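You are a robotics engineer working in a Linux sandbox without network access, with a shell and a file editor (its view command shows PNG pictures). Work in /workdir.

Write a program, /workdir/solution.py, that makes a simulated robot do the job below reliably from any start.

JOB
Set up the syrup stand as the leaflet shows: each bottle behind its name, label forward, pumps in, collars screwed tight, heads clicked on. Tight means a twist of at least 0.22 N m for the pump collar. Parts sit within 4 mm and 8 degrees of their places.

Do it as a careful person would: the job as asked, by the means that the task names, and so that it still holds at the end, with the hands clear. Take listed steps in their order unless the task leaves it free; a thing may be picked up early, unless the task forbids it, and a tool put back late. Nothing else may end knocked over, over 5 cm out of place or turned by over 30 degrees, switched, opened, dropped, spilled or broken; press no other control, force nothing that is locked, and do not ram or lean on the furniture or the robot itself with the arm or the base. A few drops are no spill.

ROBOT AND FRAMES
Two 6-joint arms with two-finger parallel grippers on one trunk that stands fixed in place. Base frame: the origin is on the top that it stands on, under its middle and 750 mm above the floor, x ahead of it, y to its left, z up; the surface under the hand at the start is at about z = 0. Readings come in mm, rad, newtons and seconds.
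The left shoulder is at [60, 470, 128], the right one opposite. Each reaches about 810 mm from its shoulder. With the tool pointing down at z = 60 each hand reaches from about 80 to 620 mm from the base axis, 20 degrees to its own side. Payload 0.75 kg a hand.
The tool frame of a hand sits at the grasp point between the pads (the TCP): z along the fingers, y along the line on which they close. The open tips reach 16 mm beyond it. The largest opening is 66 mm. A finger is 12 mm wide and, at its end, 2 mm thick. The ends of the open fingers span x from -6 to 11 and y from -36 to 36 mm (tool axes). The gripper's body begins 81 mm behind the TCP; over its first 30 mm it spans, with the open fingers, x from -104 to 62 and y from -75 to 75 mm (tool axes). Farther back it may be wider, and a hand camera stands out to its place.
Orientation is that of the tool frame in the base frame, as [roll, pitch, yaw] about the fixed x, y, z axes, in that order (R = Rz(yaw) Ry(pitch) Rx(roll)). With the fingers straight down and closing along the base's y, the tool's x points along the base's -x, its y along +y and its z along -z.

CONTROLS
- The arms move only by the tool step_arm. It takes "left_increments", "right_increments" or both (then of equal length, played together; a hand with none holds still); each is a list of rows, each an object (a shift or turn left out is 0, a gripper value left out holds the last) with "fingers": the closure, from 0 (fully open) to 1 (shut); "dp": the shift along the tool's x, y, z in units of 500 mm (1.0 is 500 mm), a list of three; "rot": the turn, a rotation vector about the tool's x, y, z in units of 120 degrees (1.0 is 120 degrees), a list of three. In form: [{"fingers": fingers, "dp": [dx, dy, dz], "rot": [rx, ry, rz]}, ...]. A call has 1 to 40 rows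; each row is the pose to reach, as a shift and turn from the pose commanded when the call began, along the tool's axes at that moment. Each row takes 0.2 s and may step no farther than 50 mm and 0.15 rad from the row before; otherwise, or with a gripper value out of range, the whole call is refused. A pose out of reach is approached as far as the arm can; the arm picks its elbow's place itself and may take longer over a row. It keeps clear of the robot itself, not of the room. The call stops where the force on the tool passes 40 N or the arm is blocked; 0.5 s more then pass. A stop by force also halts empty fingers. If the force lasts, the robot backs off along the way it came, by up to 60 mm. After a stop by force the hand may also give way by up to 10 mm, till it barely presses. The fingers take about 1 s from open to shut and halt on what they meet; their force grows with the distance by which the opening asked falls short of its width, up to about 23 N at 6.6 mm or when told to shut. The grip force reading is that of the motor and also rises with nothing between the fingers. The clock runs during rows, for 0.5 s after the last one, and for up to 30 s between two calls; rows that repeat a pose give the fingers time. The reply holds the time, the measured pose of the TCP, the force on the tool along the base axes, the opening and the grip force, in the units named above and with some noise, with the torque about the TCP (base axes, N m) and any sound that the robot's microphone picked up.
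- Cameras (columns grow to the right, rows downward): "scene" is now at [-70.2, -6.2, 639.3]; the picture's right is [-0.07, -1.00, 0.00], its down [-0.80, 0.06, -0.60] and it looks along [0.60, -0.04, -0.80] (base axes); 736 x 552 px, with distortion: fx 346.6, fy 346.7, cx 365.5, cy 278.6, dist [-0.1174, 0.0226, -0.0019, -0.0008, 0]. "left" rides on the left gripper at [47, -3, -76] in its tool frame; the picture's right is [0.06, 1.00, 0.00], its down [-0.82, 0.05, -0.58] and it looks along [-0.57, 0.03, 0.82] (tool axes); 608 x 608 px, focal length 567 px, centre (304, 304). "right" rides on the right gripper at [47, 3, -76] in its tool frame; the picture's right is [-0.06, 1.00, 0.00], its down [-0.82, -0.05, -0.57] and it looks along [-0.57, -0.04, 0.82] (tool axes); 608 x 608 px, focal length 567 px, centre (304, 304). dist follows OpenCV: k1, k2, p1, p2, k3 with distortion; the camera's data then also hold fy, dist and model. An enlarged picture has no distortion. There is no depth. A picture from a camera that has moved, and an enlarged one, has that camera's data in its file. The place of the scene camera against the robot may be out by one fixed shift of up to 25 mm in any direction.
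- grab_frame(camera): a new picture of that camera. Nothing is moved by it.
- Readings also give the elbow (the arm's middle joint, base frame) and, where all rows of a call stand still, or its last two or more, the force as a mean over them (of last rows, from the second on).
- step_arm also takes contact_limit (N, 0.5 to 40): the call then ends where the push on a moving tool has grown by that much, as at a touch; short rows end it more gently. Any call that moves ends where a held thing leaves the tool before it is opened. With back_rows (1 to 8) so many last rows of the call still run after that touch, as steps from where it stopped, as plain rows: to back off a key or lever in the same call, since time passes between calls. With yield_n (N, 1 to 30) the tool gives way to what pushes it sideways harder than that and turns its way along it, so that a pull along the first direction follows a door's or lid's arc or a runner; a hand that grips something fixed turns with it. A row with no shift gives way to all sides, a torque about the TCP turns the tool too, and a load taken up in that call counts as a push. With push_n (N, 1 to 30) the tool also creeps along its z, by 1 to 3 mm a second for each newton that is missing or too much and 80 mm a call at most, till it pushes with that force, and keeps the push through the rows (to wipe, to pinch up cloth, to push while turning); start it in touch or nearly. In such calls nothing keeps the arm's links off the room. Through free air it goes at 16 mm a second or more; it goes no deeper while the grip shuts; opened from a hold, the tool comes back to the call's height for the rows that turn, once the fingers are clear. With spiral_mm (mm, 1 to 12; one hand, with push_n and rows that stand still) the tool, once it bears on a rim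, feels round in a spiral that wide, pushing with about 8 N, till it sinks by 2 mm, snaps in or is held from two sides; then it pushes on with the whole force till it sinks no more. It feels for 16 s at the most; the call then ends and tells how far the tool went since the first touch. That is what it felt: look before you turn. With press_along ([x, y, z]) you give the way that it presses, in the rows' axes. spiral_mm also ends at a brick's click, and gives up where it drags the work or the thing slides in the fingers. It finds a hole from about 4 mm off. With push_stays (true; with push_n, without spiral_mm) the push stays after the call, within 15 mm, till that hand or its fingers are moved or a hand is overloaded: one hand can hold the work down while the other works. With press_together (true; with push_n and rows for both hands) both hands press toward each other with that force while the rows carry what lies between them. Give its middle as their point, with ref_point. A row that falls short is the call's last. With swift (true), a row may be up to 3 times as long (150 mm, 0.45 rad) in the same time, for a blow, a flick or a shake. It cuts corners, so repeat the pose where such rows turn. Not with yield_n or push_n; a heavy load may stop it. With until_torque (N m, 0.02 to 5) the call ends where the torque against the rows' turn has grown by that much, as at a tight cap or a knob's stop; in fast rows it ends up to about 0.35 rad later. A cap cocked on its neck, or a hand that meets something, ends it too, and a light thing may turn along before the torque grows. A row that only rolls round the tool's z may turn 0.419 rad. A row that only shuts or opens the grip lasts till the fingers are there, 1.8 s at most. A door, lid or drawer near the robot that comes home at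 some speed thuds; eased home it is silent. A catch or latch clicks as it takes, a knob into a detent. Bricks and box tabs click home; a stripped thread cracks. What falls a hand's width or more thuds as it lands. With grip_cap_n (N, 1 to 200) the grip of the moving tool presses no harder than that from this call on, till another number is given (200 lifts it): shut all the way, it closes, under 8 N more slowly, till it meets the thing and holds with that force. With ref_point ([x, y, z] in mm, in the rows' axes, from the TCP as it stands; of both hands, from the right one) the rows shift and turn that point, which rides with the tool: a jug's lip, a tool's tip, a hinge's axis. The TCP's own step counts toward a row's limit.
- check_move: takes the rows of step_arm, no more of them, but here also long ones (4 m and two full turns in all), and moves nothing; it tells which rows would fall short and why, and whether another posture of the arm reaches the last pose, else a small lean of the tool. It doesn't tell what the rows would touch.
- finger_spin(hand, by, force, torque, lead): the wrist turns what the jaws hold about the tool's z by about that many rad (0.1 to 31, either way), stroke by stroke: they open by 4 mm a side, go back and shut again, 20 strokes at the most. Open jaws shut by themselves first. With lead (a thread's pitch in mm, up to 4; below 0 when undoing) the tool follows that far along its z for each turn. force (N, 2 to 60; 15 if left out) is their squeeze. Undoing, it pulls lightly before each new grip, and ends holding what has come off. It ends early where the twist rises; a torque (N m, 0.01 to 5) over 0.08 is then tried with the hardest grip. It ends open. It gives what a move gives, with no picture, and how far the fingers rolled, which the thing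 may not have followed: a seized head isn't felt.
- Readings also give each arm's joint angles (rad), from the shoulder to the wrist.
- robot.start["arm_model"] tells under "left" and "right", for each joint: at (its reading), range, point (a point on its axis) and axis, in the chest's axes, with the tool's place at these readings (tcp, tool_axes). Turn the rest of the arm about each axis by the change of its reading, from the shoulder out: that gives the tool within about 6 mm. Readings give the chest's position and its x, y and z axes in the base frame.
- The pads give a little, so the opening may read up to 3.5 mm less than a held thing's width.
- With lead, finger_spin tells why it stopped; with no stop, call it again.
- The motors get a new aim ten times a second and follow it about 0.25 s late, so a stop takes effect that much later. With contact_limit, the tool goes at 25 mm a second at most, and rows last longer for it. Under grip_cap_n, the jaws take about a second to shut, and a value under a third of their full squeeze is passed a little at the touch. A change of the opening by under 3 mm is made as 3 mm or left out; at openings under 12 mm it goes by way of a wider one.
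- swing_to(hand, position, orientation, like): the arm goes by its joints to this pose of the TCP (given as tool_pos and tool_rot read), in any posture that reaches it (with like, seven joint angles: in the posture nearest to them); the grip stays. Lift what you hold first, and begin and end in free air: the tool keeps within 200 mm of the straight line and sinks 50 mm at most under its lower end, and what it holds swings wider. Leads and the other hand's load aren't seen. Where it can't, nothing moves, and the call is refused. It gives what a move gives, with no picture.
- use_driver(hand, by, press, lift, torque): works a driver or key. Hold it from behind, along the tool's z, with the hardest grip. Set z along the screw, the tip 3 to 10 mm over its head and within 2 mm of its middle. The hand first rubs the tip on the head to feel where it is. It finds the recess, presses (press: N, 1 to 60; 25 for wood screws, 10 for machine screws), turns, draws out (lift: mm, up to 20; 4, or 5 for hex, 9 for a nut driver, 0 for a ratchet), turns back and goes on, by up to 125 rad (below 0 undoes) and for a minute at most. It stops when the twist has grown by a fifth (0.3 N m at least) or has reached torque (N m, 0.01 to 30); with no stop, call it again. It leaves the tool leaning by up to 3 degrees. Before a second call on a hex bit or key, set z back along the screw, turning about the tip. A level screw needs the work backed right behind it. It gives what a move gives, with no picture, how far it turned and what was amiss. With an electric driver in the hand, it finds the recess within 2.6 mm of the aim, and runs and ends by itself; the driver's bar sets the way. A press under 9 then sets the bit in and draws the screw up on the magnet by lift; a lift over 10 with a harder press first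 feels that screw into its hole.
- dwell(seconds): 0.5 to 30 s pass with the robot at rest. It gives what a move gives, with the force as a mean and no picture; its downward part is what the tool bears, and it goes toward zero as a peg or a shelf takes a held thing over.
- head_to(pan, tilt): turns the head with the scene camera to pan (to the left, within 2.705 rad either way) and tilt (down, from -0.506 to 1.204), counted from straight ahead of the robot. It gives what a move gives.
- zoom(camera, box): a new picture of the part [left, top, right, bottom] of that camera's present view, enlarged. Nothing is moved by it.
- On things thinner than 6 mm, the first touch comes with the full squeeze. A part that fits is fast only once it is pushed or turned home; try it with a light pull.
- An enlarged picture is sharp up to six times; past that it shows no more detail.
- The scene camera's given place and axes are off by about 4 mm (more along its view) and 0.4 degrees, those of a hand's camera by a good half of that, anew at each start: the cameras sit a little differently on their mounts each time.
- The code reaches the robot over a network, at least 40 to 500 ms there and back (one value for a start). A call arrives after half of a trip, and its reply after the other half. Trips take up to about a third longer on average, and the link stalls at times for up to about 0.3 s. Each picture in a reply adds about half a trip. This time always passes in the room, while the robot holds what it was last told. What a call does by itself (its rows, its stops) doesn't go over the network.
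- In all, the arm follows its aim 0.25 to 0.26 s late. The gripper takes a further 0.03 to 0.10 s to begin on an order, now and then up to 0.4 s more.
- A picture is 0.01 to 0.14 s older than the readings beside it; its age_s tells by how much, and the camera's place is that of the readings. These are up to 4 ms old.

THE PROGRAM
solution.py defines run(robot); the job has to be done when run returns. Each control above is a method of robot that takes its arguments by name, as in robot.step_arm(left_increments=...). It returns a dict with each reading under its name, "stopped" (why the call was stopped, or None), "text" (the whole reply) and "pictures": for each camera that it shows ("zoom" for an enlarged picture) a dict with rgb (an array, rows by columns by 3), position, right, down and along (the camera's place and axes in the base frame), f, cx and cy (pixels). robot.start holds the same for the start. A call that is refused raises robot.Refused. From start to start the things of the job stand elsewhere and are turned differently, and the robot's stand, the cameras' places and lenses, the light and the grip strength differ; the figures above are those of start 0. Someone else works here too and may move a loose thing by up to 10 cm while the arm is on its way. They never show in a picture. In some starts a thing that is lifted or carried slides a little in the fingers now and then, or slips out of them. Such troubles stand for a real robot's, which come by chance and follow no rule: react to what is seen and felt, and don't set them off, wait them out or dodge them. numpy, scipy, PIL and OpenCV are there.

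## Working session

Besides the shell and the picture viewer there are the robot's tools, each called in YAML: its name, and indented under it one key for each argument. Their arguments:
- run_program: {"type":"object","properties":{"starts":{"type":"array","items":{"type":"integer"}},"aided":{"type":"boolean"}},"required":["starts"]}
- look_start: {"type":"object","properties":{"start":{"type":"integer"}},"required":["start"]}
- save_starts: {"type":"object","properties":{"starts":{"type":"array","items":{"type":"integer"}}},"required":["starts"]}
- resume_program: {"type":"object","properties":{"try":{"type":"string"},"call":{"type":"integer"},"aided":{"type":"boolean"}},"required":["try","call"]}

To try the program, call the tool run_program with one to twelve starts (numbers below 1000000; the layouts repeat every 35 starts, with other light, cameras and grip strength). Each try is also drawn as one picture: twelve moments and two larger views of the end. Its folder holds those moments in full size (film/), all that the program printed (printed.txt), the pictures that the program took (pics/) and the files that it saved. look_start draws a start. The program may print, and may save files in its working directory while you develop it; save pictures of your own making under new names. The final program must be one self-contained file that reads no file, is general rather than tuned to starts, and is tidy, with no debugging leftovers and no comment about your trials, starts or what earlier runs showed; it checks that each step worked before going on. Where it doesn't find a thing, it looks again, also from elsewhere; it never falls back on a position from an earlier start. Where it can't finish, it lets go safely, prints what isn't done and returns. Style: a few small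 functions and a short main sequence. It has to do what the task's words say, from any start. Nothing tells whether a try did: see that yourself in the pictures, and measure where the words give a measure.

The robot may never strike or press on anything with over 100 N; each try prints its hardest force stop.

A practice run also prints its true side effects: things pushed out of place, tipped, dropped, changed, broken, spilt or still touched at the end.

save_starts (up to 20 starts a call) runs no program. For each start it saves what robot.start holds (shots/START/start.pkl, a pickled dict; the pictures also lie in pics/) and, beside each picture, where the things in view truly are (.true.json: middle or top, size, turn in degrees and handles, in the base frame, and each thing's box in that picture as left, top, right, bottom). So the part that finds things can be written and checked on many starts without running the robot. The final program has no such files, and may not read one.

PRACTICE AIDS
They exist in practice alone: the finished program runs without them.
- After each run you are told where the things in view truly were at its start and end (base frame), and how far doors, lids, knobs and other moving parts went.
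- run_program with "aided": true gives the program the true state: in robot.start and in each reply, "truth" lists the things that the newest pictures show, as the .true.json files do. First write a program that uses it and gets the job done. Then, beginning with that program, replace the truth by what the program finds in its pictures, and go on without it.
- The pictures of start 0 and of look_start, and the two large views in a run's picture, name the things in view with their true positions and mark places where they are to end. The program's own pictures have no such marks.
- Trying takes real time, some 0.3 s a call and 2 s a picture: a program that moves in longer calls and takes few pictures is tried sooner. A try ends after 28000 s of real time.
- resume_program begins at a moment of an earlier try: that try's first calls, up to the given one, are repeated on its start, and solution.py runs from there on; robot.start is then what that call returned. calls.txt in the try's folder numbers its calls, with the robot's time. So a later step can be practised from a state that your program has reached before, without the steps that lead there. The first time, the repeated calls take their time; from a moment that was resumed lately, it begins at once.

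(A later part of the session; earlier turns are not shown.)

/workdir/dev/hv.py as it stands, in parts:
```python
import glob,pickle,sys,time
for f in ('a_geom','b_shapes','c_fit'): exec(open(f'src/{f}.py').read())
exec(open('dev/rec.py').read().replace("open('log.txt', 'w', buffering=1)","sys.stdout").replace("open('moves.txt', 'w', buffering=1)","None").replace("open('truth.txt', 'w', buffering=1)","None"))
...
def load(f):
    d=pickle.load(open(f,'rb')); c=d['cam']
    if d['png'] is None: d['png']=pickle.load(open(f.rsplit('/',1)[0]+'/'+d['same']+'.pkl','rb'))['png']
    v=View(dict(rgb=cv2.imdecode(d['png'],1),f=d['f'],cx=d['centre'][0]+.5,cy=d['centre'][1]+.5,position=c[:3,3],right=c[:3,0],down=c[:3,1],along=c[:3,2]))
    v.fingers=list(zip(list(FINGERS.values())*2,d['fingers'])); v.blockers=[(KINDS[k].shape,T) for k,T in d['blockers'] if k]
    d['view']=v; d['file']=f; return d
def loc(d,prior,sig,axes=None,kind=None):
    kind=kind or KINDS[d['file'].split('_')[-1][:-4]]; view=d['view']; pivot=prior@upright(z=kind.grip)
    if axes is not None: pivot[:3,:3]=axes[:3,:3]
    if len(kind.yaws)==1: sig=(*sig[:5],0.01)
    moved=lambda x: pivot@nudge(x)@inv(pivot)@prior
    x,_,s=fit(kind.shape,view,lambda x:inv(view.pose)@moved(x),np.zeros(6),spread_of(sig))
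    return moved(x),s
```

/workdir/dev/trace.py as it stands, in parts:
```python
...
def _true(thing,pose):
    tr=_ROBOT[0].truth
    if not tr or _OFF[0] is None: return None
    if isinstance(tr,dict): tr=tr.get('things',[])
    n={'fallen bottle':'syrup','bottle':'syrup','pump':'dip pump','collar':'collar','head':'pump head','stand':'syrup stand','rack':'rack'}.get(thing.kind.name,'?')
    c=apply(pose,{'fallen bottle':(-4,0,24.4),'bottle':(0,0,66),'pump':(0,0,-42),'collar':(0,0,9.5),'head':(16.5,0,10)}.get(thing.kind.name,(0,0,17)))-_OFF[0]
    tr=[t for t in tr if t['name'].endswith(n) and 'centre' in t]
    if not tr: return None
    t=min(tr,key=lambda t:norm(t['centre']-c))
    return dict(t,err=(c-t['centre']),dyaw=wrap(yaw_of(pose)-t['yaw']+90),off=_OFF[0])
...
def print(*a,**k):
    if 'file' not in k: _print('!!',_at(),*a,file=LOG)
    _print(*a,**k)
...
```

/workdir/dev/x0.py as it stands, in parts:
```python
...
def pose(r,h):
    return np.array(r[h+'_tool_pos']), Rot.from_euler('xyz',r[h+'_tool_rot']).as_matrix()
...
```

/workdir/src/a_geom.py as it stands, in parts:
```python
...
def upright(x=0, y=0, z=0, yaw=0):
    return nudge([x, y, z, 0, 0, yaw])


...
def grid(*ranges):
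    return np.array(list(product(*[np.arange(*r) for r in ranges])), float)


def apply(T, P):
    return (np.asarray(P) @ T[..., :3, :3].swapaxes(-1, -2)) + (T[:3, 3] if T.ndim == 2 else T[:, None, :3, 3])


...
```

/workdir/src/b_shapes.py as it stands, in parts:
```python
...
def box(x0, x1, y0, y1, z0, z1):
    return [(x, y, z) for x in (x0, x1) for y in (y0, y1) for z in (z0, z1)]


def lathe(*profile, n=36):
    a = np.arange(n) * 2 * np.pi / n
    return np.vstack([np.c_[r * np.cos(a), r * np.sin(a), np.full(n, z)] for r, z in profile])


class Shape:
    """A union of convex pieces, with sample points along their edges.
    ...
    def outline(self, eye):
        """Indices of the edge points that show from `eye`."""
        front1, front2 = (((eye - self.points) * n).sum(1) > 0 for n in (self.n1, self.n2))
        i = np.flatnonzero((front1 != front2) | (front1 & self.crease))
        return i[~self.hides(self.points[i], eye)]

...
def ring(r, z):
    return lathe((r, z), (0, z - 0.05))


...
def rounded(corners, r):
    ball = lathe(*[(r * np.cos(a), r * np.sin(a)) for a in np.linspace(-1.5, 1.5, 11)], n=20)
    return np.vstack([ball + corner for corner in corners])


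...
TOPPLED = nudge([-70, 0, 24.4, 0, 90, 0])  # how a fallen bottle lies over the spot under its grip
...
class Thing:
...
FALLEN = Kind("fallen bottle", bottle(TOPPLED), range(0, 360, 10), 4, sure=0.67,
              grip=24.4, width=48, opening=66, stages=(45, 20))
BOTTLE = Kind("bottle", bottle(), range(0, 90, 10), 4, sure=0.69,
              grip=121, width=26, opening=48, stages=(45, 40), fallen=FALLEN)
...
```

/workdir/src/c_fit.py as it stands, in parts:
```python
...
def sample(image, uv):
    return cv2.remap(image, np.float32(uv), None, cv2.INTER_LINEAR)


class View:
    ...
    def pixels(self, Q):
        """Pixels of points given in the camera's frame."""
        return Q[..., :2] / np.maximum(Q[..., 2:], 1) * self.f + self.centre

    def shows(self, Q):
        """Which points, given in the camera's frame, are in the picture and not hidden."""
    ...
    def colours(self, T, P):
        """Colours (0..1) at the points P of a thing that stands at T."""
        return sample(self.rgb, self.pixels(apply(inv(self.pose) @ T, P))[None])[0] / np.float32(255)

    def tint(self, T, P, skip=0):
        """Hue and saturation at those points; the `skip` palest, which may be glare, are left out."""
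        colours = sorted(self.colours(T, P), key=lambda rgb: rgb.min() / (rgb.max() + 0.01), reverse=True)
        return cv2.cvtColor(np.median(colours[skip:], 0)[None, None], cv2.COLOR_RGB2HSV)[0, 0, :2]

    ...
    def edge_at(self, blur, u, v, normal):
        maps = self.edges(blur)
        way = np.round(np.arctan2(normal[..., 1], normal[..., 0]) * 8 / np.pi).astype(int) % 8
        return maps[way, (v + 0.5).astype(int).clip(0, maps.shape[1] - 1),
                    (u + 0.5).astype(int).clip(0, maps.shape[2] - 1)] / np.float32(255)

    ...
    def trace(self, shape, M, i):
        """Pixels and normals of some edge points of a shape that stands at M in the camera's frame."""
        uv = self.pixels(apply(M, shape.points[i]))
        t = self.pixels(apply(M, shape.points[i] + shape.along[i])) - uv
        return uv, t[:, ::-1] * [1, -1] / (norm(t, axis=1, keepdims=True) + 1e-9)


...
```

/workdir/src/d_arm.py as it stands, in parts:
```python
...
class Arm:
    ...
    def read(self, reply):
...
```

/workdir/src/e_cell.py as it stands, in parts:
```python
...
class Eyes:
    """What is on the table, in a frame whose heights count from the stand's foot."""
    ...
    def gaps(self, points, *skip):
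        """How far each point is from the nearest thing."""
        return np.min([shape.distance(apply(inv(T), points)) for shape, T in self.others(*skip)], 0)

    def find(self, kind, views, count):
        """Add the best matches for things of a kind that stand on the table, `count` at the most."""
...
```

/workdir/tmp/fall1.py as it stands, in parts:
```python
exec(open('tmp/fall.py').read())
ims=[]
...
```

View /workdir/tmp/a.png

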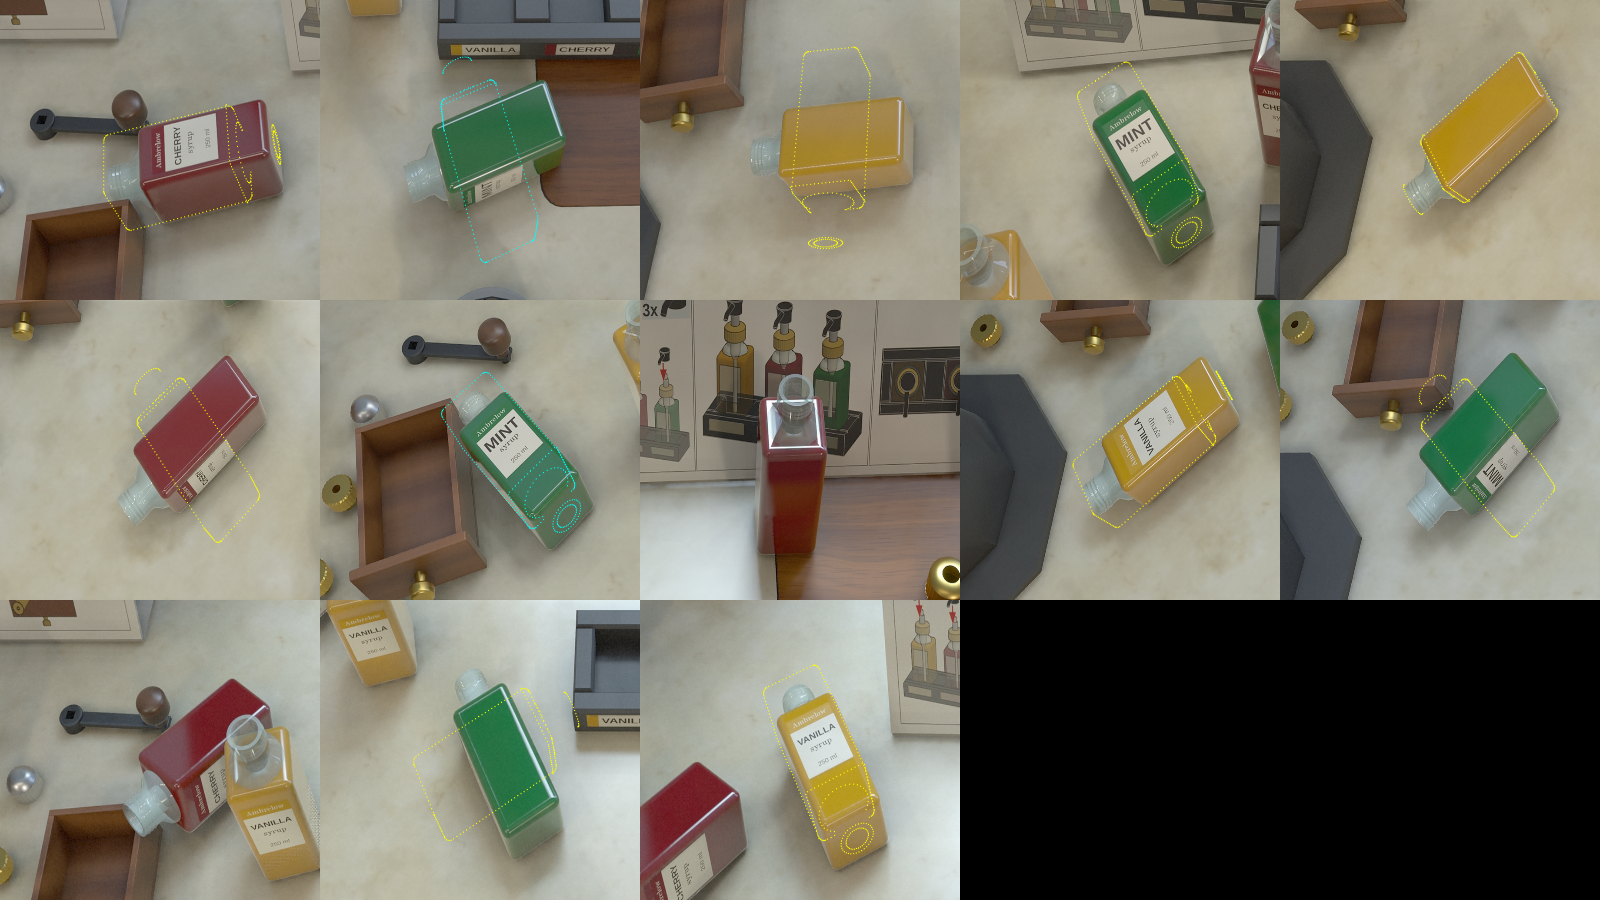

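```bash
cd /workdir; cat > tmp/fall.py <<'E'
exec(open('dev/hv.py').read())
import os
FILES=sorted(glob.glob('runs/038*/f[0-9]*.pkl'))
def raw(d): return [t for t in d['truth'] if t['name'].endswith(' syrup') and 'centre' in t and abs(t['centre'][2]-25)<2]
key=lambda d,t:(d['file'].split('/')[1],t['name'])
if not os.path.exists('tmp/falltruth.pkl'):
    S={}
    for f in FILES:
        d=load(f); v=d['view']; v.blockers=[]
        for t in raw(d):
            for k in range(4):
                T=upright(*(np.array(t['centre'])+d['off'])[:2],0,t['yaw']+90*k)@upright(4)
                S.setdefault(key(d,t),np.zeros(4))[k]+=loc(d,T,(1.5,1.5,1,.01,.01,1),kind=FALLEN)[1]
    print(S); pickle.dump({k:int(v.argmax()) for k,v in S.items()},open('tmp/falltruth.pkl','wb'))
K=pickle.load(open('tmp/falltruth.pkl','rb'))
def lying(d): return [(t['name'],upright(*(np.array(t['centre'])+d['off'])[:2],0,t['yaw']+90*K[key(d,t)])@upright(4)) for t in raw(d)]
E
cat > tmp/fall2.py <<'E'
exec(open('tmp/fall.py').read())
import collections,dataclasses
def mk(neck):
    P=[apply(TOPPLED,p) for p in (rounded(box(-19.8, 19.8, -19.8, 19.8, 5, 100.5), 4.5),*neck)]
    L=[apply(TOPPLED,p) for p in (ring(9.3, 132.8),box(-24.4, 24.4, -24.4, 24.4, 100, 100) + [(0, 0, 99.9)])]
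    return dataclasses.replace(FALLEN,shape=Shape(*P,lines=L))
V={'now':FALLEN,'neck':mk([lathe((13.4,105),(13.4,132.6))]),'cone':mk([lathe((13.6,105),(13.6,132.6)),lathe((21,105),(13.6,113))])}
R=collections.defaultdict(list)
for f in FILES:
    d=load(f); v=d['view']; v.blockers=[b for b in v.blockers if b[0] is not FALLEN.shape]
    for n,T in lying(d):
        if v.shows(apply(inv(v.pose)@T,FALLEN.shape.sparse)).mean()<0.6: continue
        for k,kind in V.items():
            a,s1=loc(d,T,(3,3,1.5,.01,.01,3),kind=kind); b,s2=loc(d,a@upright(-35,0,0,180),(3,3,1.5,.01,.01,3),kind=kind)
            R[k,d['tag']].append((s1,s1-s2,*(inv(T)@a)[:3,3],(inv(a)@b)[0,3]))
np.set_printoptions(precision=2)
for k,a in sorted(R.items()):
    a=np.array(a); print(k,len(a),'sup',np.percentile(a[:,0],[0,10,50]),'diff',np.percentile(a[:,1],[0,5,20,50]),'err',np.median(a[:,2:5],0),a[:,2:5].std(0),'flipx',np.median(a[:,5]).round(1))
E
python3 tmp/fall2.py
```

```text
{('038_start211', 'cherry syrup'): array([2.09, 5.04, 2.37, 3.29]), ('038_start211', 'mint syrup'): array([8.41, 3.15, 4.97, 2.25]), ('038_start211', 'vanilla syrup'): array([2.02, 0.77, 3.81, 1.08]), ('038_start213', 'mint syrup'): array([1.74, 5.17, 2.4 , 3.18]), ('038_start213', 'vanilla syrup'): array([1.04, 2.38, 0.77, 3.66]), ('038_start215', 'cherry syrup'): array([5.15, 1.84, 2.95, 1.24]), ('038_start215', 'mint syrup'): array([1.58, 3.54, 1.66, 1.94]), ('038_start217', 'vanilla syrup'): array([1.1 , 3.8 , 1.3 , 2.26]), ('038_start219', 'mint syrup'): array([3.37, 1.76, 2.13, 1.31]), ('038_start221', 'mint syrup'): array([5.95, 1.75, 3.62, 1.28]), ('038_start221', 'vanilla syrup'): array([1.34, 3.91, 1.4 , 2.18])}
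('cone', 'close') 11 sup [0.48 0.52 0.59] diff [-0.    0.01  0.05  0.09] err [-0.5   0.06 -0.59] [1.03 0.59 0.82] flipx -34.7
('cone', 'half') 17 sup [0.64 0.66 0.71] diff [-0.04 -0.03  0.03  0.13] err [-0.35  0.25 -0.33] [0.68 0.44 0.43] flipx -34.0
('cone', 'hand') 37 sup [0.62 0.68 0.76] diff [-0.14 -0.08 -0.02  0.05] err [-1.12  0.24 -0.15] [1.35 1.31 0.88] flipx -34.6
('neck', 'close') 11 sup [0.51 0.52 0.62] diff [-0.01  0.    0.02  0.06] err [-0.54  0.23 -0.36] [0.92 0.56 0.83] flipx -34.8
('neck', 'half') 17 sup [0.64 0.64 0.72] diff [-0.05 -0.02  0.02  0.14] err [-0.06  0.22 -0.33] [0.62 0.45 0.46] flipx -34.3
('neck', 'hand') 37 sup [0.59 0.69 0.76] diff [-0.14 -0.1  -0.04  0.03] err [-0.61  0.21 -0.06] [1.24 1.27 0.8 ] flipx -34.8
('now', 'close') 11 sup [0.5  0.52 0.6 ] diff [-0.06 -0.03  0.01  0.07] err [-0.64  0.16 -0.59] [0.95 0.57 0.78] flipx -34.7
('now', 'half') 17 sup [0.6  0.63 0.73] diff [-0.15 -0.11  0.01  0.11] err [-0.69  0.17 -0.53] [0.78 0.45 0.34] flipx -33.6
('now', 'hand') 37 sup [0.59 0.69 0.78] diff [-0.1  -0.09 -0.03  0.04] err [-1.1   0.29 -0.26] [1.54 1.31 0.85] flipx -34.4
```

```bash
cd /workdir; cat > tmp/fall3.py <<'E'
exec(open('tmp/fall.py').read())
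import collections,dataclasses
BODY=Shape(apply(TOPPLED,box(-24.4, 24.4, -24.4, 24.4, 1, 104.5)))
NECK=Shape(apply(TOPPLED,lathe((13.6,112),(13.6,132.6))),lines=[apply(TOPPLED,ring(9.3,132.8))],step=2)
PTS=apply(TOPPLED,lathe(*[(r,z) for r in (6,11) for z in range(114,131,3)],n=8))
def cues(v,T):
    M=inv(v.pose)@T; keep=v.blockers; v.blockers=keep+[(BODY,T)]
    i=v.outline(NECK,M); uv,n=v.trace(NECK,M,i)
    e=v.edge_at(3,*uv.T,n) if len(i) else np.zeros(1); w=NECK.weight[i] if len(i) else np.ones(1)
    ok=v.shows(apply(M,PTS)); v.blockers=keep
    if ok.sum()<8: return np.full(5,np.nan)
    c=v.colours(T,PTS[ok]); uv=v.pixels(apply(M,PTS[ok]))[None]
    g=np.hypot(sample(v.gx,uv),sample(v.gy,uv)).mean(2)[0]
    return np.array([w@e/w.sum(),w@(e-0.3)/30,np.median(g)*30,np.median(c[:,2]/c[:,:2].max(1)),ok.mean()])
R=collections.defaultdict(list)
for f in FILES:
    d=load(f); v=d['view']; v.blockers=[b for b in v.blockers if b[0] is not FALLEN.shape]
    for n,T in lying(d):
        if v.shows(apply(inv(v.pose)@T,FALLEN.shape.sparse)).mean()<0.6: continue
        a,s1=loc(d,T,(3,3,1.5,.01,.01,3),kind=FALLEN)
        R[d['tag']].append(np.r_[cues(v,a),cues(v,a@upright(-34.5,0,0,180))])
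np.set_printoptions(precision=2)
for k,a in sorted(R.items()):
    a=np.array(a); print(k,len(a))
    for j,n in enumerate(('mean','sum','grad','blue')): print('  ',n,'true',np.nanpercentile(a[:,j],[0,10,50]),'false',np.nanpercentile(a[:,5+j],[50,90,100]),'diff',np.nanpercentile(a[:,j]-a[:,5+j],[0,5,20,50]),np.isnan(a[:,j]-a[:,5+j]).sum())
E
python3 tmp/fall3.py
```

```text
close 11
   mean true [0.21 0.27 0.3 ] false [0.08 0.15 0.15] diff [0.14 0.16 0.21 0.24] 0
   sum true [-0.26 -0.07  0.  ] false [-0.67 -0.56 -0.37] diff [0.4  0.5  0.61 0.73] 0
   grad true [0.36 0.37 0.49] false [0.22 0.47 0.57] diff [-0.21 -0.08  0.07  0.23] 0
   blue true [0.85 0.85 0.94] false [0.81 0.91 0.93] diff [0.03 0.06 0.1  0.13] 0
half 17
   mean true [0.26 0.29 0.46] false [0.15 0.33 0.35] diff [0.05 0.06 0.14 0.27] 0
   sum true [-0.1  -0.04  0.29] false [-0.42  0.12  0.19] diff [0.15 0.16 0.18 0.54] 0
   grad true [0.76 0.82 0.97] false [0.43 1.25 1.33] diff [-0.28 -0.18 -0.05  0.52] 0
   blue true [0.85 0.86 0.94] false [0.83 0.91 0.93] diff [0.03 0.03 0.09 0.11] 0
hand 37
   mean true [0.21 0.34 0.46] false [0.07 0.19 0.26] diff [0.14 0.22 0.26 0.4 ] 3
   sum true [-0.25  0.08  0.43] false [-0.29 -0.15 -0.03] diff [0.24 0.34 0.68 0.78] 3
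   grad true [0.42 0.54 0.67] false [0.22 0.63 1.27] diff [-0.48 -0.05  0.14  0.41] 3
   blue true [0.85 0.89 1.  ] false [0.83 0.96 1.02] diff [-0.03  0.    0.06  0.11] 3
```

```bash
cd /workdir; cat > tmp/fall4.py <<'E'
exec(open('tmp/fall.py').read())
for f in ('d_arm','e_cell'): exec(open(f'src/{f}.py').read())
FALLEN.sure=BOTTLE.sure=0.58
import collections
R=collections.defaultdict(list)
for f in FILES[int(sys.argv[1])::2]:
    d=load(f); v=d['view']
    if d['tag']=='close': continue
    e=Eyes.__new__(Eyes); e.arms=[]; e.slots=[]; e.mistaken=[]
    for kind in (FALLEN,BOTTLE):
        e.things=[Thing(KINDS[k],T) for k,T in d['blockers'] if k and k!='fallen bottle' and k!='mast']
        t0=time.time(); r=e.find(kind,[v],6); dt=time.time()-t0
        out=[]
        L=[t for t in d['truth'] if t['name'].endswith(' syrup') and 'centre' in t and (t['centre'][2]<45)==(kind is FALLEN)]
        for t in r:
            ok=any(norm((t.pose[:3,3]-d['off']-x['centre'])[:2])<(35 if kind is FALLEN else 10) for x in L)
            R[kind.name,d['tag'],ok].append(t.quality); out.append('%s%.2f'%('+' if ok else '-',t.quality)+('' if ok else '@%.0f,%.0f'%tuple(t.pose[:2,3])))
        print(f[-12:],d['tag'],kind.name[0],len(L),' '.join(out),'%.0fs'%dt,end=' | ' if kind is FALLEN else '\n',flush=True)
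E
(python3 tmp/fall4.py 0 > tmp/pa.txt &  python3 tmp/fall4.py 1 > tmp/pb.txt; wait); sort tmp/pa.txt tmp/pb.txt | cut -c1-150
```

```text
211/f010.pkl half f 1 +0.71 -0.71@252,-73 -0.67@252,10 -0.60@259,350 -0.59@174,-69 10s | 211/f010.pkl half b 2  5s
211/f011.pkl half f 1 -0.64@253,-170 -0.61@395,-295 -0.59@252,-89 7s | 211/f011.pkl half b 2  4s
211/f013.pkl hand f 1 +0.72 5s | 211/f013.pkl hand b 2  2s
211/f014.pkl hand f 1 +0.77 -0.66@219,348 3s | 211/f014.pkl hand b 2  2s
211/f015.pkl hand f 1 +0.80 4s | 211/f015.pkl hand b 2  1s
211/f022.pkl half f 2 +0.77 -0.73@252,-73 +0.72 -0.69@252,10 9s | 211/f022.pkl half b 1  5s
211/f023.pkl half f 2 -0.62@252,-90 -0.61@396,-296 -0.61@253,-170 9s | 211/f023.pkl half b 1  4s
211/f025.pkl hand f 2 +0.79 -0.71@253,-157 -0.67@252,-90 -0.64@133,-204 -0.64@176,-125 6s | 211/f025.pkl hand b 1  2s
211/f026.pkl hand f 2 +0.84 -0.59@253,-76 5s | 211/f026.pkl hand b 1  2s
211/f027.pkl hand f 2 +0.84 -0.67@250,-90 -0.67@252,-160 -0.61@130,-208 -0.61@175,-115 6s | 211/f027.pkl hand b 1  2s
211/f034.pkl half f 3 -0.73@252,-73 +0.72 +0.71 +0.70 -0.66@252,10 -0.59@259,349 9s | 211/f034.pkl half b 0  6s
211/f035.pkl half f 3 -0.63@253,-170 -0.61@252,-90 -0.60@396,-296 6s | 211/f035.pkl half b 0  3s
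211/f037.pkl hand f 3 +0.82 +0.75 -0.64@251,0 5s | 211/f037.pkl hand b 0  2s
211/f038.pkl hand f 3 +0.82 -0.76@252,357 4s | 211/f038.pkl hand b 0  3s
211/f039.pkl hand f 3 +0.83 +0.75 -0.74@253,-72 -0.65@253,2 -0.64@177,-66 6s | 211/f039.pkl hand b 0  1s
213/f010.pkl half f 1 +0.77 -0.74@251,-23 -0.71@384,34 -0.69@251,64 -0.58@450,175 9s | 213/f010.pkl half b 2 -0.59@330,71 -0.59@426,85 7s
213/f011.pkl half f 1 -0.66@251,-122 -0.59@378,-296 8s | 213/f011.pkl half b 2  4s
213/f013.pkl hand f 1 +0.78 -0.65@346,-57 -0.59@276,152 4s | 213/f013.pkl hand b 2 -0.61@343,109 3s
213/f014.pkl hand f 1 +0.77 -0.67@379,134 -0.59@453,174 3s | 213/f014.pkl hand b 2  2s
213/f015.pkl hand f 1 +0.79 -0.76@250,-103 -0.72@265,-39 6s | 213/f015.pkl hand b 2  2s
213/f024.pkl half f 2 +0.77 +0.75 -0.71@251,-23 -0.68@378,34 -0.68@251,64 -0.61@456,30 10s | 213/f024.pkl half b 1 -0.59@326,72 6s
213/f025.pkl half f 2 -0.62@251,-123 -0.61@387,-225 -0.58@378,-296 8s | 213/f025.pkl half b 1  4s
213/f027.pkl hand f 2 +0.76 -0.73@248,-23 -0.71@173,-15 -0.69@248,51 5s | 213/f027.pkl hand b 1  1s
213/f028.pkl hand f 2 +0.84 3s | 213/f028.pkl hand b 1  1s
213/f029.pkl hand f 2 +0.81 +0.80 -0.60@171,-16 5s | 213/f029.pkl hand b 1  1s
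215/f010.pkl half f 1 -0.71@276,-68 +0.67 -0.65@276,14 -0.59@298,347 9s | 215/f010.pkl half b 2 -0.62@310,174 5s
215/f011.pkl half f 1 -0.73@276,-73 -0.64@433,-347 -0.64@276,-171 -0.61@276,-260 -0.60@180,-109 -0.60@396,-281 11s | 215/f011.pkl half b 2  5s
215/f013.pkl hand f 1 -0.73@274,2 -0.69@273,-71 -0.67@198,-62 +0.66 7s | 215/f013.pkl hand b 2  1s
215/f014.pkl hand f 1 +0.85 3s | 215/f014.pkl hand b 2  1s
215/f015.pkl hand f 1 +0.76 -0.69@270,-80 -0.66@264,-1 7s | 215/f015.pkl hand b 2  2s
215/f022.pkl half f 2 +0.82 -0.70@276,-68 +0.66 -0.65@276,14 -0.60@198,-64 10s | 215/f022.pkl half b 1  5s
215/f023.pkl half f 2 -0.68@276,-68 -0.63@436,-348 -0.62@180,-110 -0.61@273,-173 -0.60@276,-260 -0.59@425,-67 9s | 215/f023.pkl half b 1  4s
215/f025.pkl hand f 2 +0.78 6s | 215/f025.pkl hand b 1  1s
215/f026.pkl hand f 2 +0.80 -0.59@257,367 3s | 215/f026.pkl hand b 1  2s
215/f027.pkl hand f 2 +0.81 +0.72 -0.65@368,79 5s | 215/f027.pkl hand b 1  1s
217/f016.pkl half f 1 -0.75@445,-64 -0.70@255,-81 -0.65@255,2 -0.60@250,355 10s | 217/f016.pkl half b 2 +0.84 -0.62@387,-9 6s
217/f017.pkl half f 1 -0.77@446,-64 -0.63@254,-97 -0.62@420,-366 -0.62@255,-165 -0.62@396,-299 10s | 217/f017.pkl half b 2 +0.86 5s
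217/f019.pkl hand f 1  5s | 217/f019.pkl hand b 2 +0.74 2s
217/f020.pkl hand f 1 -0.64@407,-14 4s | 217/f020.pkl hand b 2 +0.72 1s
217/f021.pkl hand f 1 -0.74@334,-205 -0.69@392,-88 -0.59@439,-209 6s | 217/f021.pkl hand b 2 +0.85 4s
217/f028.pkl half f 2 -0.76@445,-64 +0.73 -0.69@255,-81 -0.66@255,2 -0.60@245,355 -0.58@459,91 10s | 217/f028.pkl half b 1 +0.84 -0.61@387,-9 5s
217/f029.pkl half f 2 -0.77@446,-64 -0.62@420,-366 -0.62@255,-165 -0.62@396,-299 -0.60@255,-97 9s | 217/f029.pkl half b 1 +0.86 5s
217/f031.pkl hand f 2 +0.81 +0.69 4s | 217/f031.pkl hand b 1  2s
217/f032.pkl hand f 2 +0.87 3s | 217/f032.pkl hand b 1  1s
217/f033.pkl hand f 2 +0.85 +0.65 6s | 217/f033.pkl hand b 1  2s
219/f046.pkl half f 1 +0.73 -0.73@265,-74 -0.65@265,21 -0.63@396,40 11s | 219/f046.pkl half b 2  6s
219/f047.pkl half f 1 -0.65@265,-160 -0.60@392,-262 -0.60@264,-76 -0.59@394,-338 9s | 219/f047.pkl half b 2  5s
219/f049.pkl hand f 1 +0.74 -0.67@187,-56 -0.63@419,137 -0.59@263,14 7s | 219/f049.pkl hand b 2  2s
219/f050.pkl hand f 1 +0.73 3s | 219/f050.pkl hand b 2  1s
219/f051.pkl hand f 1 +0.79 -0.60@261,8 -0.59@233,353 6s | 219/f051.pkl hand b 2  2s
221/f010.pkl half f 1 -0.73@267,-68 +0.69 -0.66@267,14 -0.58@251,362 12s | 221/f010.pkl half b 2  7s
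221/f011.pkl half f 1 -0.74@268,-72 -0.68@427,-350 -0.61@268,-165 -0.58@394,-284 -0.58@462,-216 6s | 221/f011.pkl half b 2  3s
221/f013.pkl hand f 1 +0.63 3s | 221/f013.pkl hand b 2  1s
221/f014.pkl hand f 1 +0.72 -0.65@232,336 2s | 221/f014.pkl hand b 2  3s
221/f015.pkl hand f 1 +0.67 -0.61@467,-10 3s | 221/f015.pkl hand b 2  1s
221/f022.pkl half f 2 +0.84 -0.74@267,-68 +0.67 -0.63@267,14 -0.59@189,-63 12s | 221/f022.pkl half b 1 -0.58@146,83 6s
221/f023.pkl half f 2 -0.67@426,-349 -0.67@268,-68 -0.62@146,-261 -0.58@397,-271 6s | 221/f023.pkl half b 1  3s
221/f025.pkl hand f 2 +0.78 -0.74@267,-83 -0.70@146,-189 -0.67@145,-108 -0.65@266,-0 -0.62@190,-53 4s | 221/f025.pkl hand b 1  1s
221/f026.pkl hand f 2 +0.80 +0.62 5s | 221/f026.pkl hand b 1  2s
221/f027.pkl hand f 2 +0.77 -0.68@183,-107 3s | 221/f027.pkl hand b 1  1s
221/f034.pkl half f 3 +0.83 +0.82 -0.72@267,-68 +0.67 -0.63@267,14 -0.60@251,362 12s | 221/f034.pkl half b 0 -0.59@145,83 6s
221/f035.pkl half f 3 -0.67@427,-350 -0.67@268,-68 -0.61@146,-261 -0.61@462,-216 -0.59@396,-271 5s | 221/f035.pkl half b 0  2s
221/f037.pkl hand f 3 +0.77 3s | 221/f037.pkl hand b 0  1s
221/f038.pkl hand f 3 +0.83 3s | 221/f038.pkl hand b 0  2s
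221/f039.pkl hand f 3 +0.74 3s | 221/f039.pkl hand b 0  1s
```

```bash
cd /workdir; cat > tmp/fall5.py <<'E'
exec(open('tmp/fall.py').read())
for f in ('d_arm','e_cell'): exec(open(f'src/{f}.py').read())
FALLEN.sure=0.6
R=[]
for f in FILES[int(sys.argv[1])::2]:
    d=load(f); v=d['view']
    if d['tag']=='close': continue
    e=Eyes.__new__(Eyes); e.arms=[]; e.slots=[]; e.mistaken=[]
    e.things=[Thing(KINDS[k],T) for k,T in d['blockers'] if k and k!='fallen bottle' and k!='mast']; known=list(e.things)
    r=e.find(FALLEN,[v],8); e.things=known
    L=[t for t in d['truth'] if t['name'].endswith(' syrup') and 'centre' in t and t['centre'][2]<45]
    for t in r:
        ok=any(norm((t.pose[:3,3]-d['off']-x['centre'])[:2])<35 for x in L)
        R.append((f,d['tag'],ok,t.pose,t.quality,e.gaps(apply(t.pose,[(x,0,24) for x in range(-50,20,10)])).min()))
pickle.dump(R,open('tmp/fc%s.pkl'%sys.argv[1],'wb'))
E
(python3 tmp/fall5.py 0 &  python3 tmp/fall5.py 1; wait)
cat > tmp/fall6.py <<'E'
exec(open('tmp/fall.py').read())
R=sorted(pickle.load(open('tmp/fc0.pkl','rb'))+pickle.load(open('tmp/fc1.pkl','rb')),key=lambda r:r[0])
NECK=Shape(apply(TOPPLED,lathe((13.6,112),(13.6,132.6))),lines=[apply(TOPPLED,ring(9.3,132.8))],blanks=[apply(TOPPLED,box(-24.4, 24.4, -24.4, 24.4, 1, 104.5))],step=2)
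def ev(v,T):
    M=inv(v.pose)@T; i=v.outline(NECK,M); uv,n=v.trace(NECK,M,i); return NECK.weight[i]@(v.edge_at(3,*uv.T,n)-0.25)
out=[];last=None
for f,tag,ok,T,q,gap in R:
    if gap<15 and not ok: continue
    if f!=last: d=load(f); v=d['view']; v.blockers=[b for b in v.blockers if b[0] is not FALLEN.shape]; last=f
    a,b=ev(v,T),ev(v,T@upright(-34.5,0,0,180))
    P=grid((-66,33,7),(-18,19,6),(48,49)); c=cv2.cvtColor(v.colours(T,P)[None],cv2.COLOR_RGB2HSV)[0]
    h,s=v.tint(T,P,len(P)*2//3)
    out.append((tag,ok,q,gap,max(a,b),min(a,b),h,s,*T[:2,3],f[-12:]))
for o in sorted(out,key=lambda o:(o[0],o[1],o[7])):
    if not o[1] or o[7]<0.75 or o[0]=='half': print(o[0],'+' if o[1] else '-','q %.2f gap %.0f neck %.0f %.0f hue %.0f sat %.2f at %.0f,%.0f %s'%o[2:])
a=np.array([o[2:8] for o in out if o[1] and o[0]=='hand']); print(np.percentile(a,[0,10,50],axis=0))
E
python3 tmp/fall6.py
```

```text
half - q 0.61 gap 15 neck 0 -7 hue 18 sat 0.28 at 396,-296 211/f023.pkl
half - q 0.61 gap 22 neck 6 -8 hue 35 sat 0.28 at 456,30 213/f024.pkl
half - q 0.61 gap 15 neck 0 -6 hue 28 sat 0.30 at 395,-295 211/f011.pkl
half - q 0.62 gap 16 neck 0 -7 hue 29 sat 0.33 at 396,-299 217/f029.pkl
half - q 0.62 gap 16 neck 0 -7 hue 28 sat 0.35 at 396,-299 217/f017.pkl
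half - q 0.62 gap 20 neck 4 -2 hue 32 sat 0.35 at 420,-366 217/f029.pkl
half - q 0.62 gap 20 neck 4 -3 hue 34 sat 0.37 at 420,-366 217/f017.pkl
half - q 0.68 gap 25 neck 4 0 hue 39 sat 0.39 at 427,-350 221/f011.pkl
half - q 0.67 gap 25 neck 5 0 hue 35 sat 0.39 at 426,-349 221/f023.pkl
half - q 0.67 gap 25 neck 5 0 hue 40 sat 0.40 at 427,-350 221/f035.pkl
half - q 0.63 gap 27 neck 5 0 hue 38 sat 0.46 at 436,-348 215/f023.pkl
half - q 0.64 gap 25 neck 4 0 hue 37 sat 0.47 at 433,-347 215/f011.pkl
half - q 0.60 gap 69 neck 14 6 hue 23 sat 0.81 at 250,355 217/f016.pkl
half - q 0.60 gap 65 neck 6 5 hue 21 sat 0.81 at 245,355 217/f028.pkl
half + q 0.72 gap 70 neck 16 -14 hue 351 sat 0.53 at 336,296 211/f022.pkl
half + q 0.71 gap 70 neck 16 -16 hue 353 sat 0.55 at 336,296 211/f010.pkl
half + q 0.72 gap 70 neck 16 -14 hue 351 sat 0.55 at 336,296 211/f034.pkl
half + q 0.82 gap 70 neck 9 -7 hue 149 sat 0.60 at 304,322 215/f022.pkl
half + q 0.77 gap 67 neck 5 4 hue 136 sat 0.74 at 144,-24 211/f022.pkl
half + q 0.70 gap 64 neck 1 -2 hue 136 sat 0.74 at 147,-26 211/f034.pkl
half + q 0.67 gap 70 neck 1 -9 hue 359 sat 0.75 at 130,160 215/f010.pkl
half + q 0.66 gap 70 neck 1 -9 hue 358 sat 0.75 at 130,160 215/f022.pkl
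half + q 0.77 gap 70 neck 10 -2 hue 131 sat 0.82 at 337,197 213/f010.pkl
half + q 0.77 gap 70 neck 10 -2 hue 133 sat 0.84 at 337,197 213/f024.pkl
half + q 0.82 gap 54 neck 10 7 hue 43 sat 0.84 at 423,190 221/f034.pkl
half + q 0.84 gap 51 neck 12 11 hue 139 sat 0.85 at 204,111 221/f022.pkl
half + q 0.83 gap 51 neck 13 11 hue 138 sat 0.86 at 204,111 221/f034.pkl
half + q 0.71 gap 70 neck 9 -12 hue 39 sat 0.87 at 140,219 211/f034.pkl
half + q 0.69 gap 66 neck 48 2 hue 356 sat 0.88 at 343,312 221/f010.pkl
half + q 0.67 gap 66 neck 49 1 hue 356 sat 0.88 at 343,312 221/f022.pkl
half + q 0.67 gap 70 neck 46 0 hue 357 sat 0.88 at 343,312 221/f034.pkl
half + q 0.73 gap 70 neck 2 -2 hue 142 sat 0.89 at 186,259 219/f046.pkl
half + q 0.73 gap 70 neck 13 -11 hue 41 sat 0.90 at 95,265 217/f028.pkl
half + q 0.75 gap 70 neck 14 -8 hue 39 sat 0.96 at 83,256 213/f024.pkl
hand - q 0.67 gap 29 neck 11 0 hue 49 sat 0.21 at 379,134 213/f014.pkl
hand - q 0.63 gap 32 neck 2 0 hue 38 sat 0.22 at 419,137 219/f049.pkl
hand - q 0.60 gap 28 neck -3 -12 hue 45 sat 0.27 at 191,34 221/f025.pkl
hand - q 0.65 gap 41 neck -2 -7 hue 41 sat 0.57 at 368,79 215/f027.pkl
hand - q 0.65 gap 47 neck -0 -9 hue 23 sat 0.63 at 346,-57 213/f013.pkl
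hand - q 0.71 gap 30 neck 2 -15 hue 24 sat 0.67 at 173,-15 213/f027.pkl
hand - q 0.69 gap 41 neck 12 0 hue 32 sat 0.72 at 392,-88 217/f021.pkl
hand - q 0.61 gap 30 neck -2 -23 hue 19 sat 0.74 at 175,-115 211/f027.pkl
hand - q 0.64 gap 27 neck -2 -18 hue 26 sat 0.74 at 177,-66 211/f039.pkl
hand - q 0.68 gap 47 neck 0 -6 hue 28 sat 0.75 at 183,-107 221/f027.pkl
hand - q 0.67 gap 66 neck 2 -15 hue 27 sat 0.77 at 145,-108 221/f025.pkl
hand - q 0.62 gap 30 neck -1 -13 hue 26 sat 0.77 at 190,-53 221/f025.pkl
hand - q 0.67 gap 30 neck 1 -15 hue 23 sat 0.79 at 187,-56 219/f049.pkl
hand - q 0.65 gap 70 neck 4 1 hue 24 sat 0.79 at 232,336 221/f014.pkl
hand - q 0.64 gap 29 neck -3 -16 hue 25 sat 0.80 at 176,-125 211/f025.pkl
hand - q 0.67 gap 31 neck 2 -14 hue 22 sat 0.86 at 198,-62 215/f013.pkl
hand - q 0.66 gap 70 neck 5 0 hue 18 sat 0.87 at 219,348 211/f014.pkl
hand - q 0.76 gap 70 neck 29 -1 hue 25 sat 0.87 at 252,357 211/f038.pkl
hand - q 0.64 gap 55 neck 4 -11 hue 8 sat 0.90 at 407,-14 217/f020.pkl
hand + q 0.72 gap 70 neck 22 -7 hue 209 sat 0.20 at 337,296 211/f013.pkl
hand + q 0.76 gap 70 neck 22 -5 hue 0 sat 0.26 at 107,184 215/f015.pkl
hand + q 0.78 gap 68 neck 15 -13 hue 134 sat 0.31 at 336,195 213/f013.pkl
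hand + q 0.80 gap 67 neck 10 -8 hue 124 sat 0.38 at 338,194 213/f029.pkl
hand + q 0.63 gap 62 neck 17 -6 hue 342 sat 0.39 at 352,298 221/f013.pkl
hand + q 0.67 gap 60 neck 30 -6 hue 358 sat 0.51 at 344,302 221/f015.pkl
hand + q 0.62 gap 70 neck 20 8 hue 4 sat 0.52 at 353,329 221/f026.pkl
hand + q 0.85 gap 70 neck 26 -3 hue 40 sat 0.57 at 98,260 217/f033.pkl
hand + q 0.81 gap 70 neck 22 -6 hue 36 sat 0.60 at 83,255 213/f029.pkl
hand + q 0.80 gap 70 neck 23 -5 hue 351 sat 0.62 at 336,295 211/f015.pkl
hand + q 0.78 gap 70 neck 3 -18 hue 134 sat 0.63 at 305,319 215/f025.pkl
hand + q 0.72 gap 70 neck 26 -6 hue 129 sat 0.64 at 303,320 215/f027.pkl
hand + q 0.80 gap 50 neck 9 -9 hue 148 sat 0.64 at 205,112 221/f026.pkl
hand + q 0.77 gap 70 neck 7 -15 hue 139 sat 0.65 at 336,196 213/f014.pkl
hand + q 0.79 gap 70 neck 25 -1 hue 127 sat 0.65 at 307,175 213/f015.pkl
hand + q 0.81 gap 70 neck 7 -12 hue 1 sat 0.66 at 103,181 215/f027.pkl
hand + q 0.74 gap 70 neck 26 -6 hue 138 sat 0.68 at 161,279 219/f049.pkl
hand + q 0.83 gap 61 neck 43 -1 hue 135 sat 0.69 at 136,6 211/f039.pkl
hand + q 0.77 gap 50 neck 23 -5 hue 136 sat 0.70 at 204,111 221/f027.pkl
hand + q 0.72 gap 64 neck 10 -7 hue 357 sat 0.71 at 329,319 221/f014.pkl
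hand + q 0.78 gap 48 neck -3 -12 hue 138 sat 0.71 at 204,109 221/f025.pkl
hand + q 0.73 gap 70 neck 3 -21 hue 137 sat 0.72 at 160,280 219/f050.pkl
hand + q 0.82 gap 61 neck 42 0 hue 134 sat 0.72 at 136,6 211/f037.pkl
hand + q 0.84 gap 63 neck 12 -7 hue 136 sat 0.73 at 134,9 211/f026.pkl
hand + q 0.80 gap 70 neck 6 -25 hue 135 sat 0.74 at 305,321 215/f026.pkl
hand + q 0.66 gap 70 neck 19 -6 hue 1 sat 0.74 at 106,184 215/f013.pkl
[[  0.62  38.1   -3.02 -25.03   0.     0.2 ]
 [  0.67  51.21   6.01 -19.42  10.6    0.42]
 [  0.78  70.    16.13  -6.63 134.12   0.72]]
```

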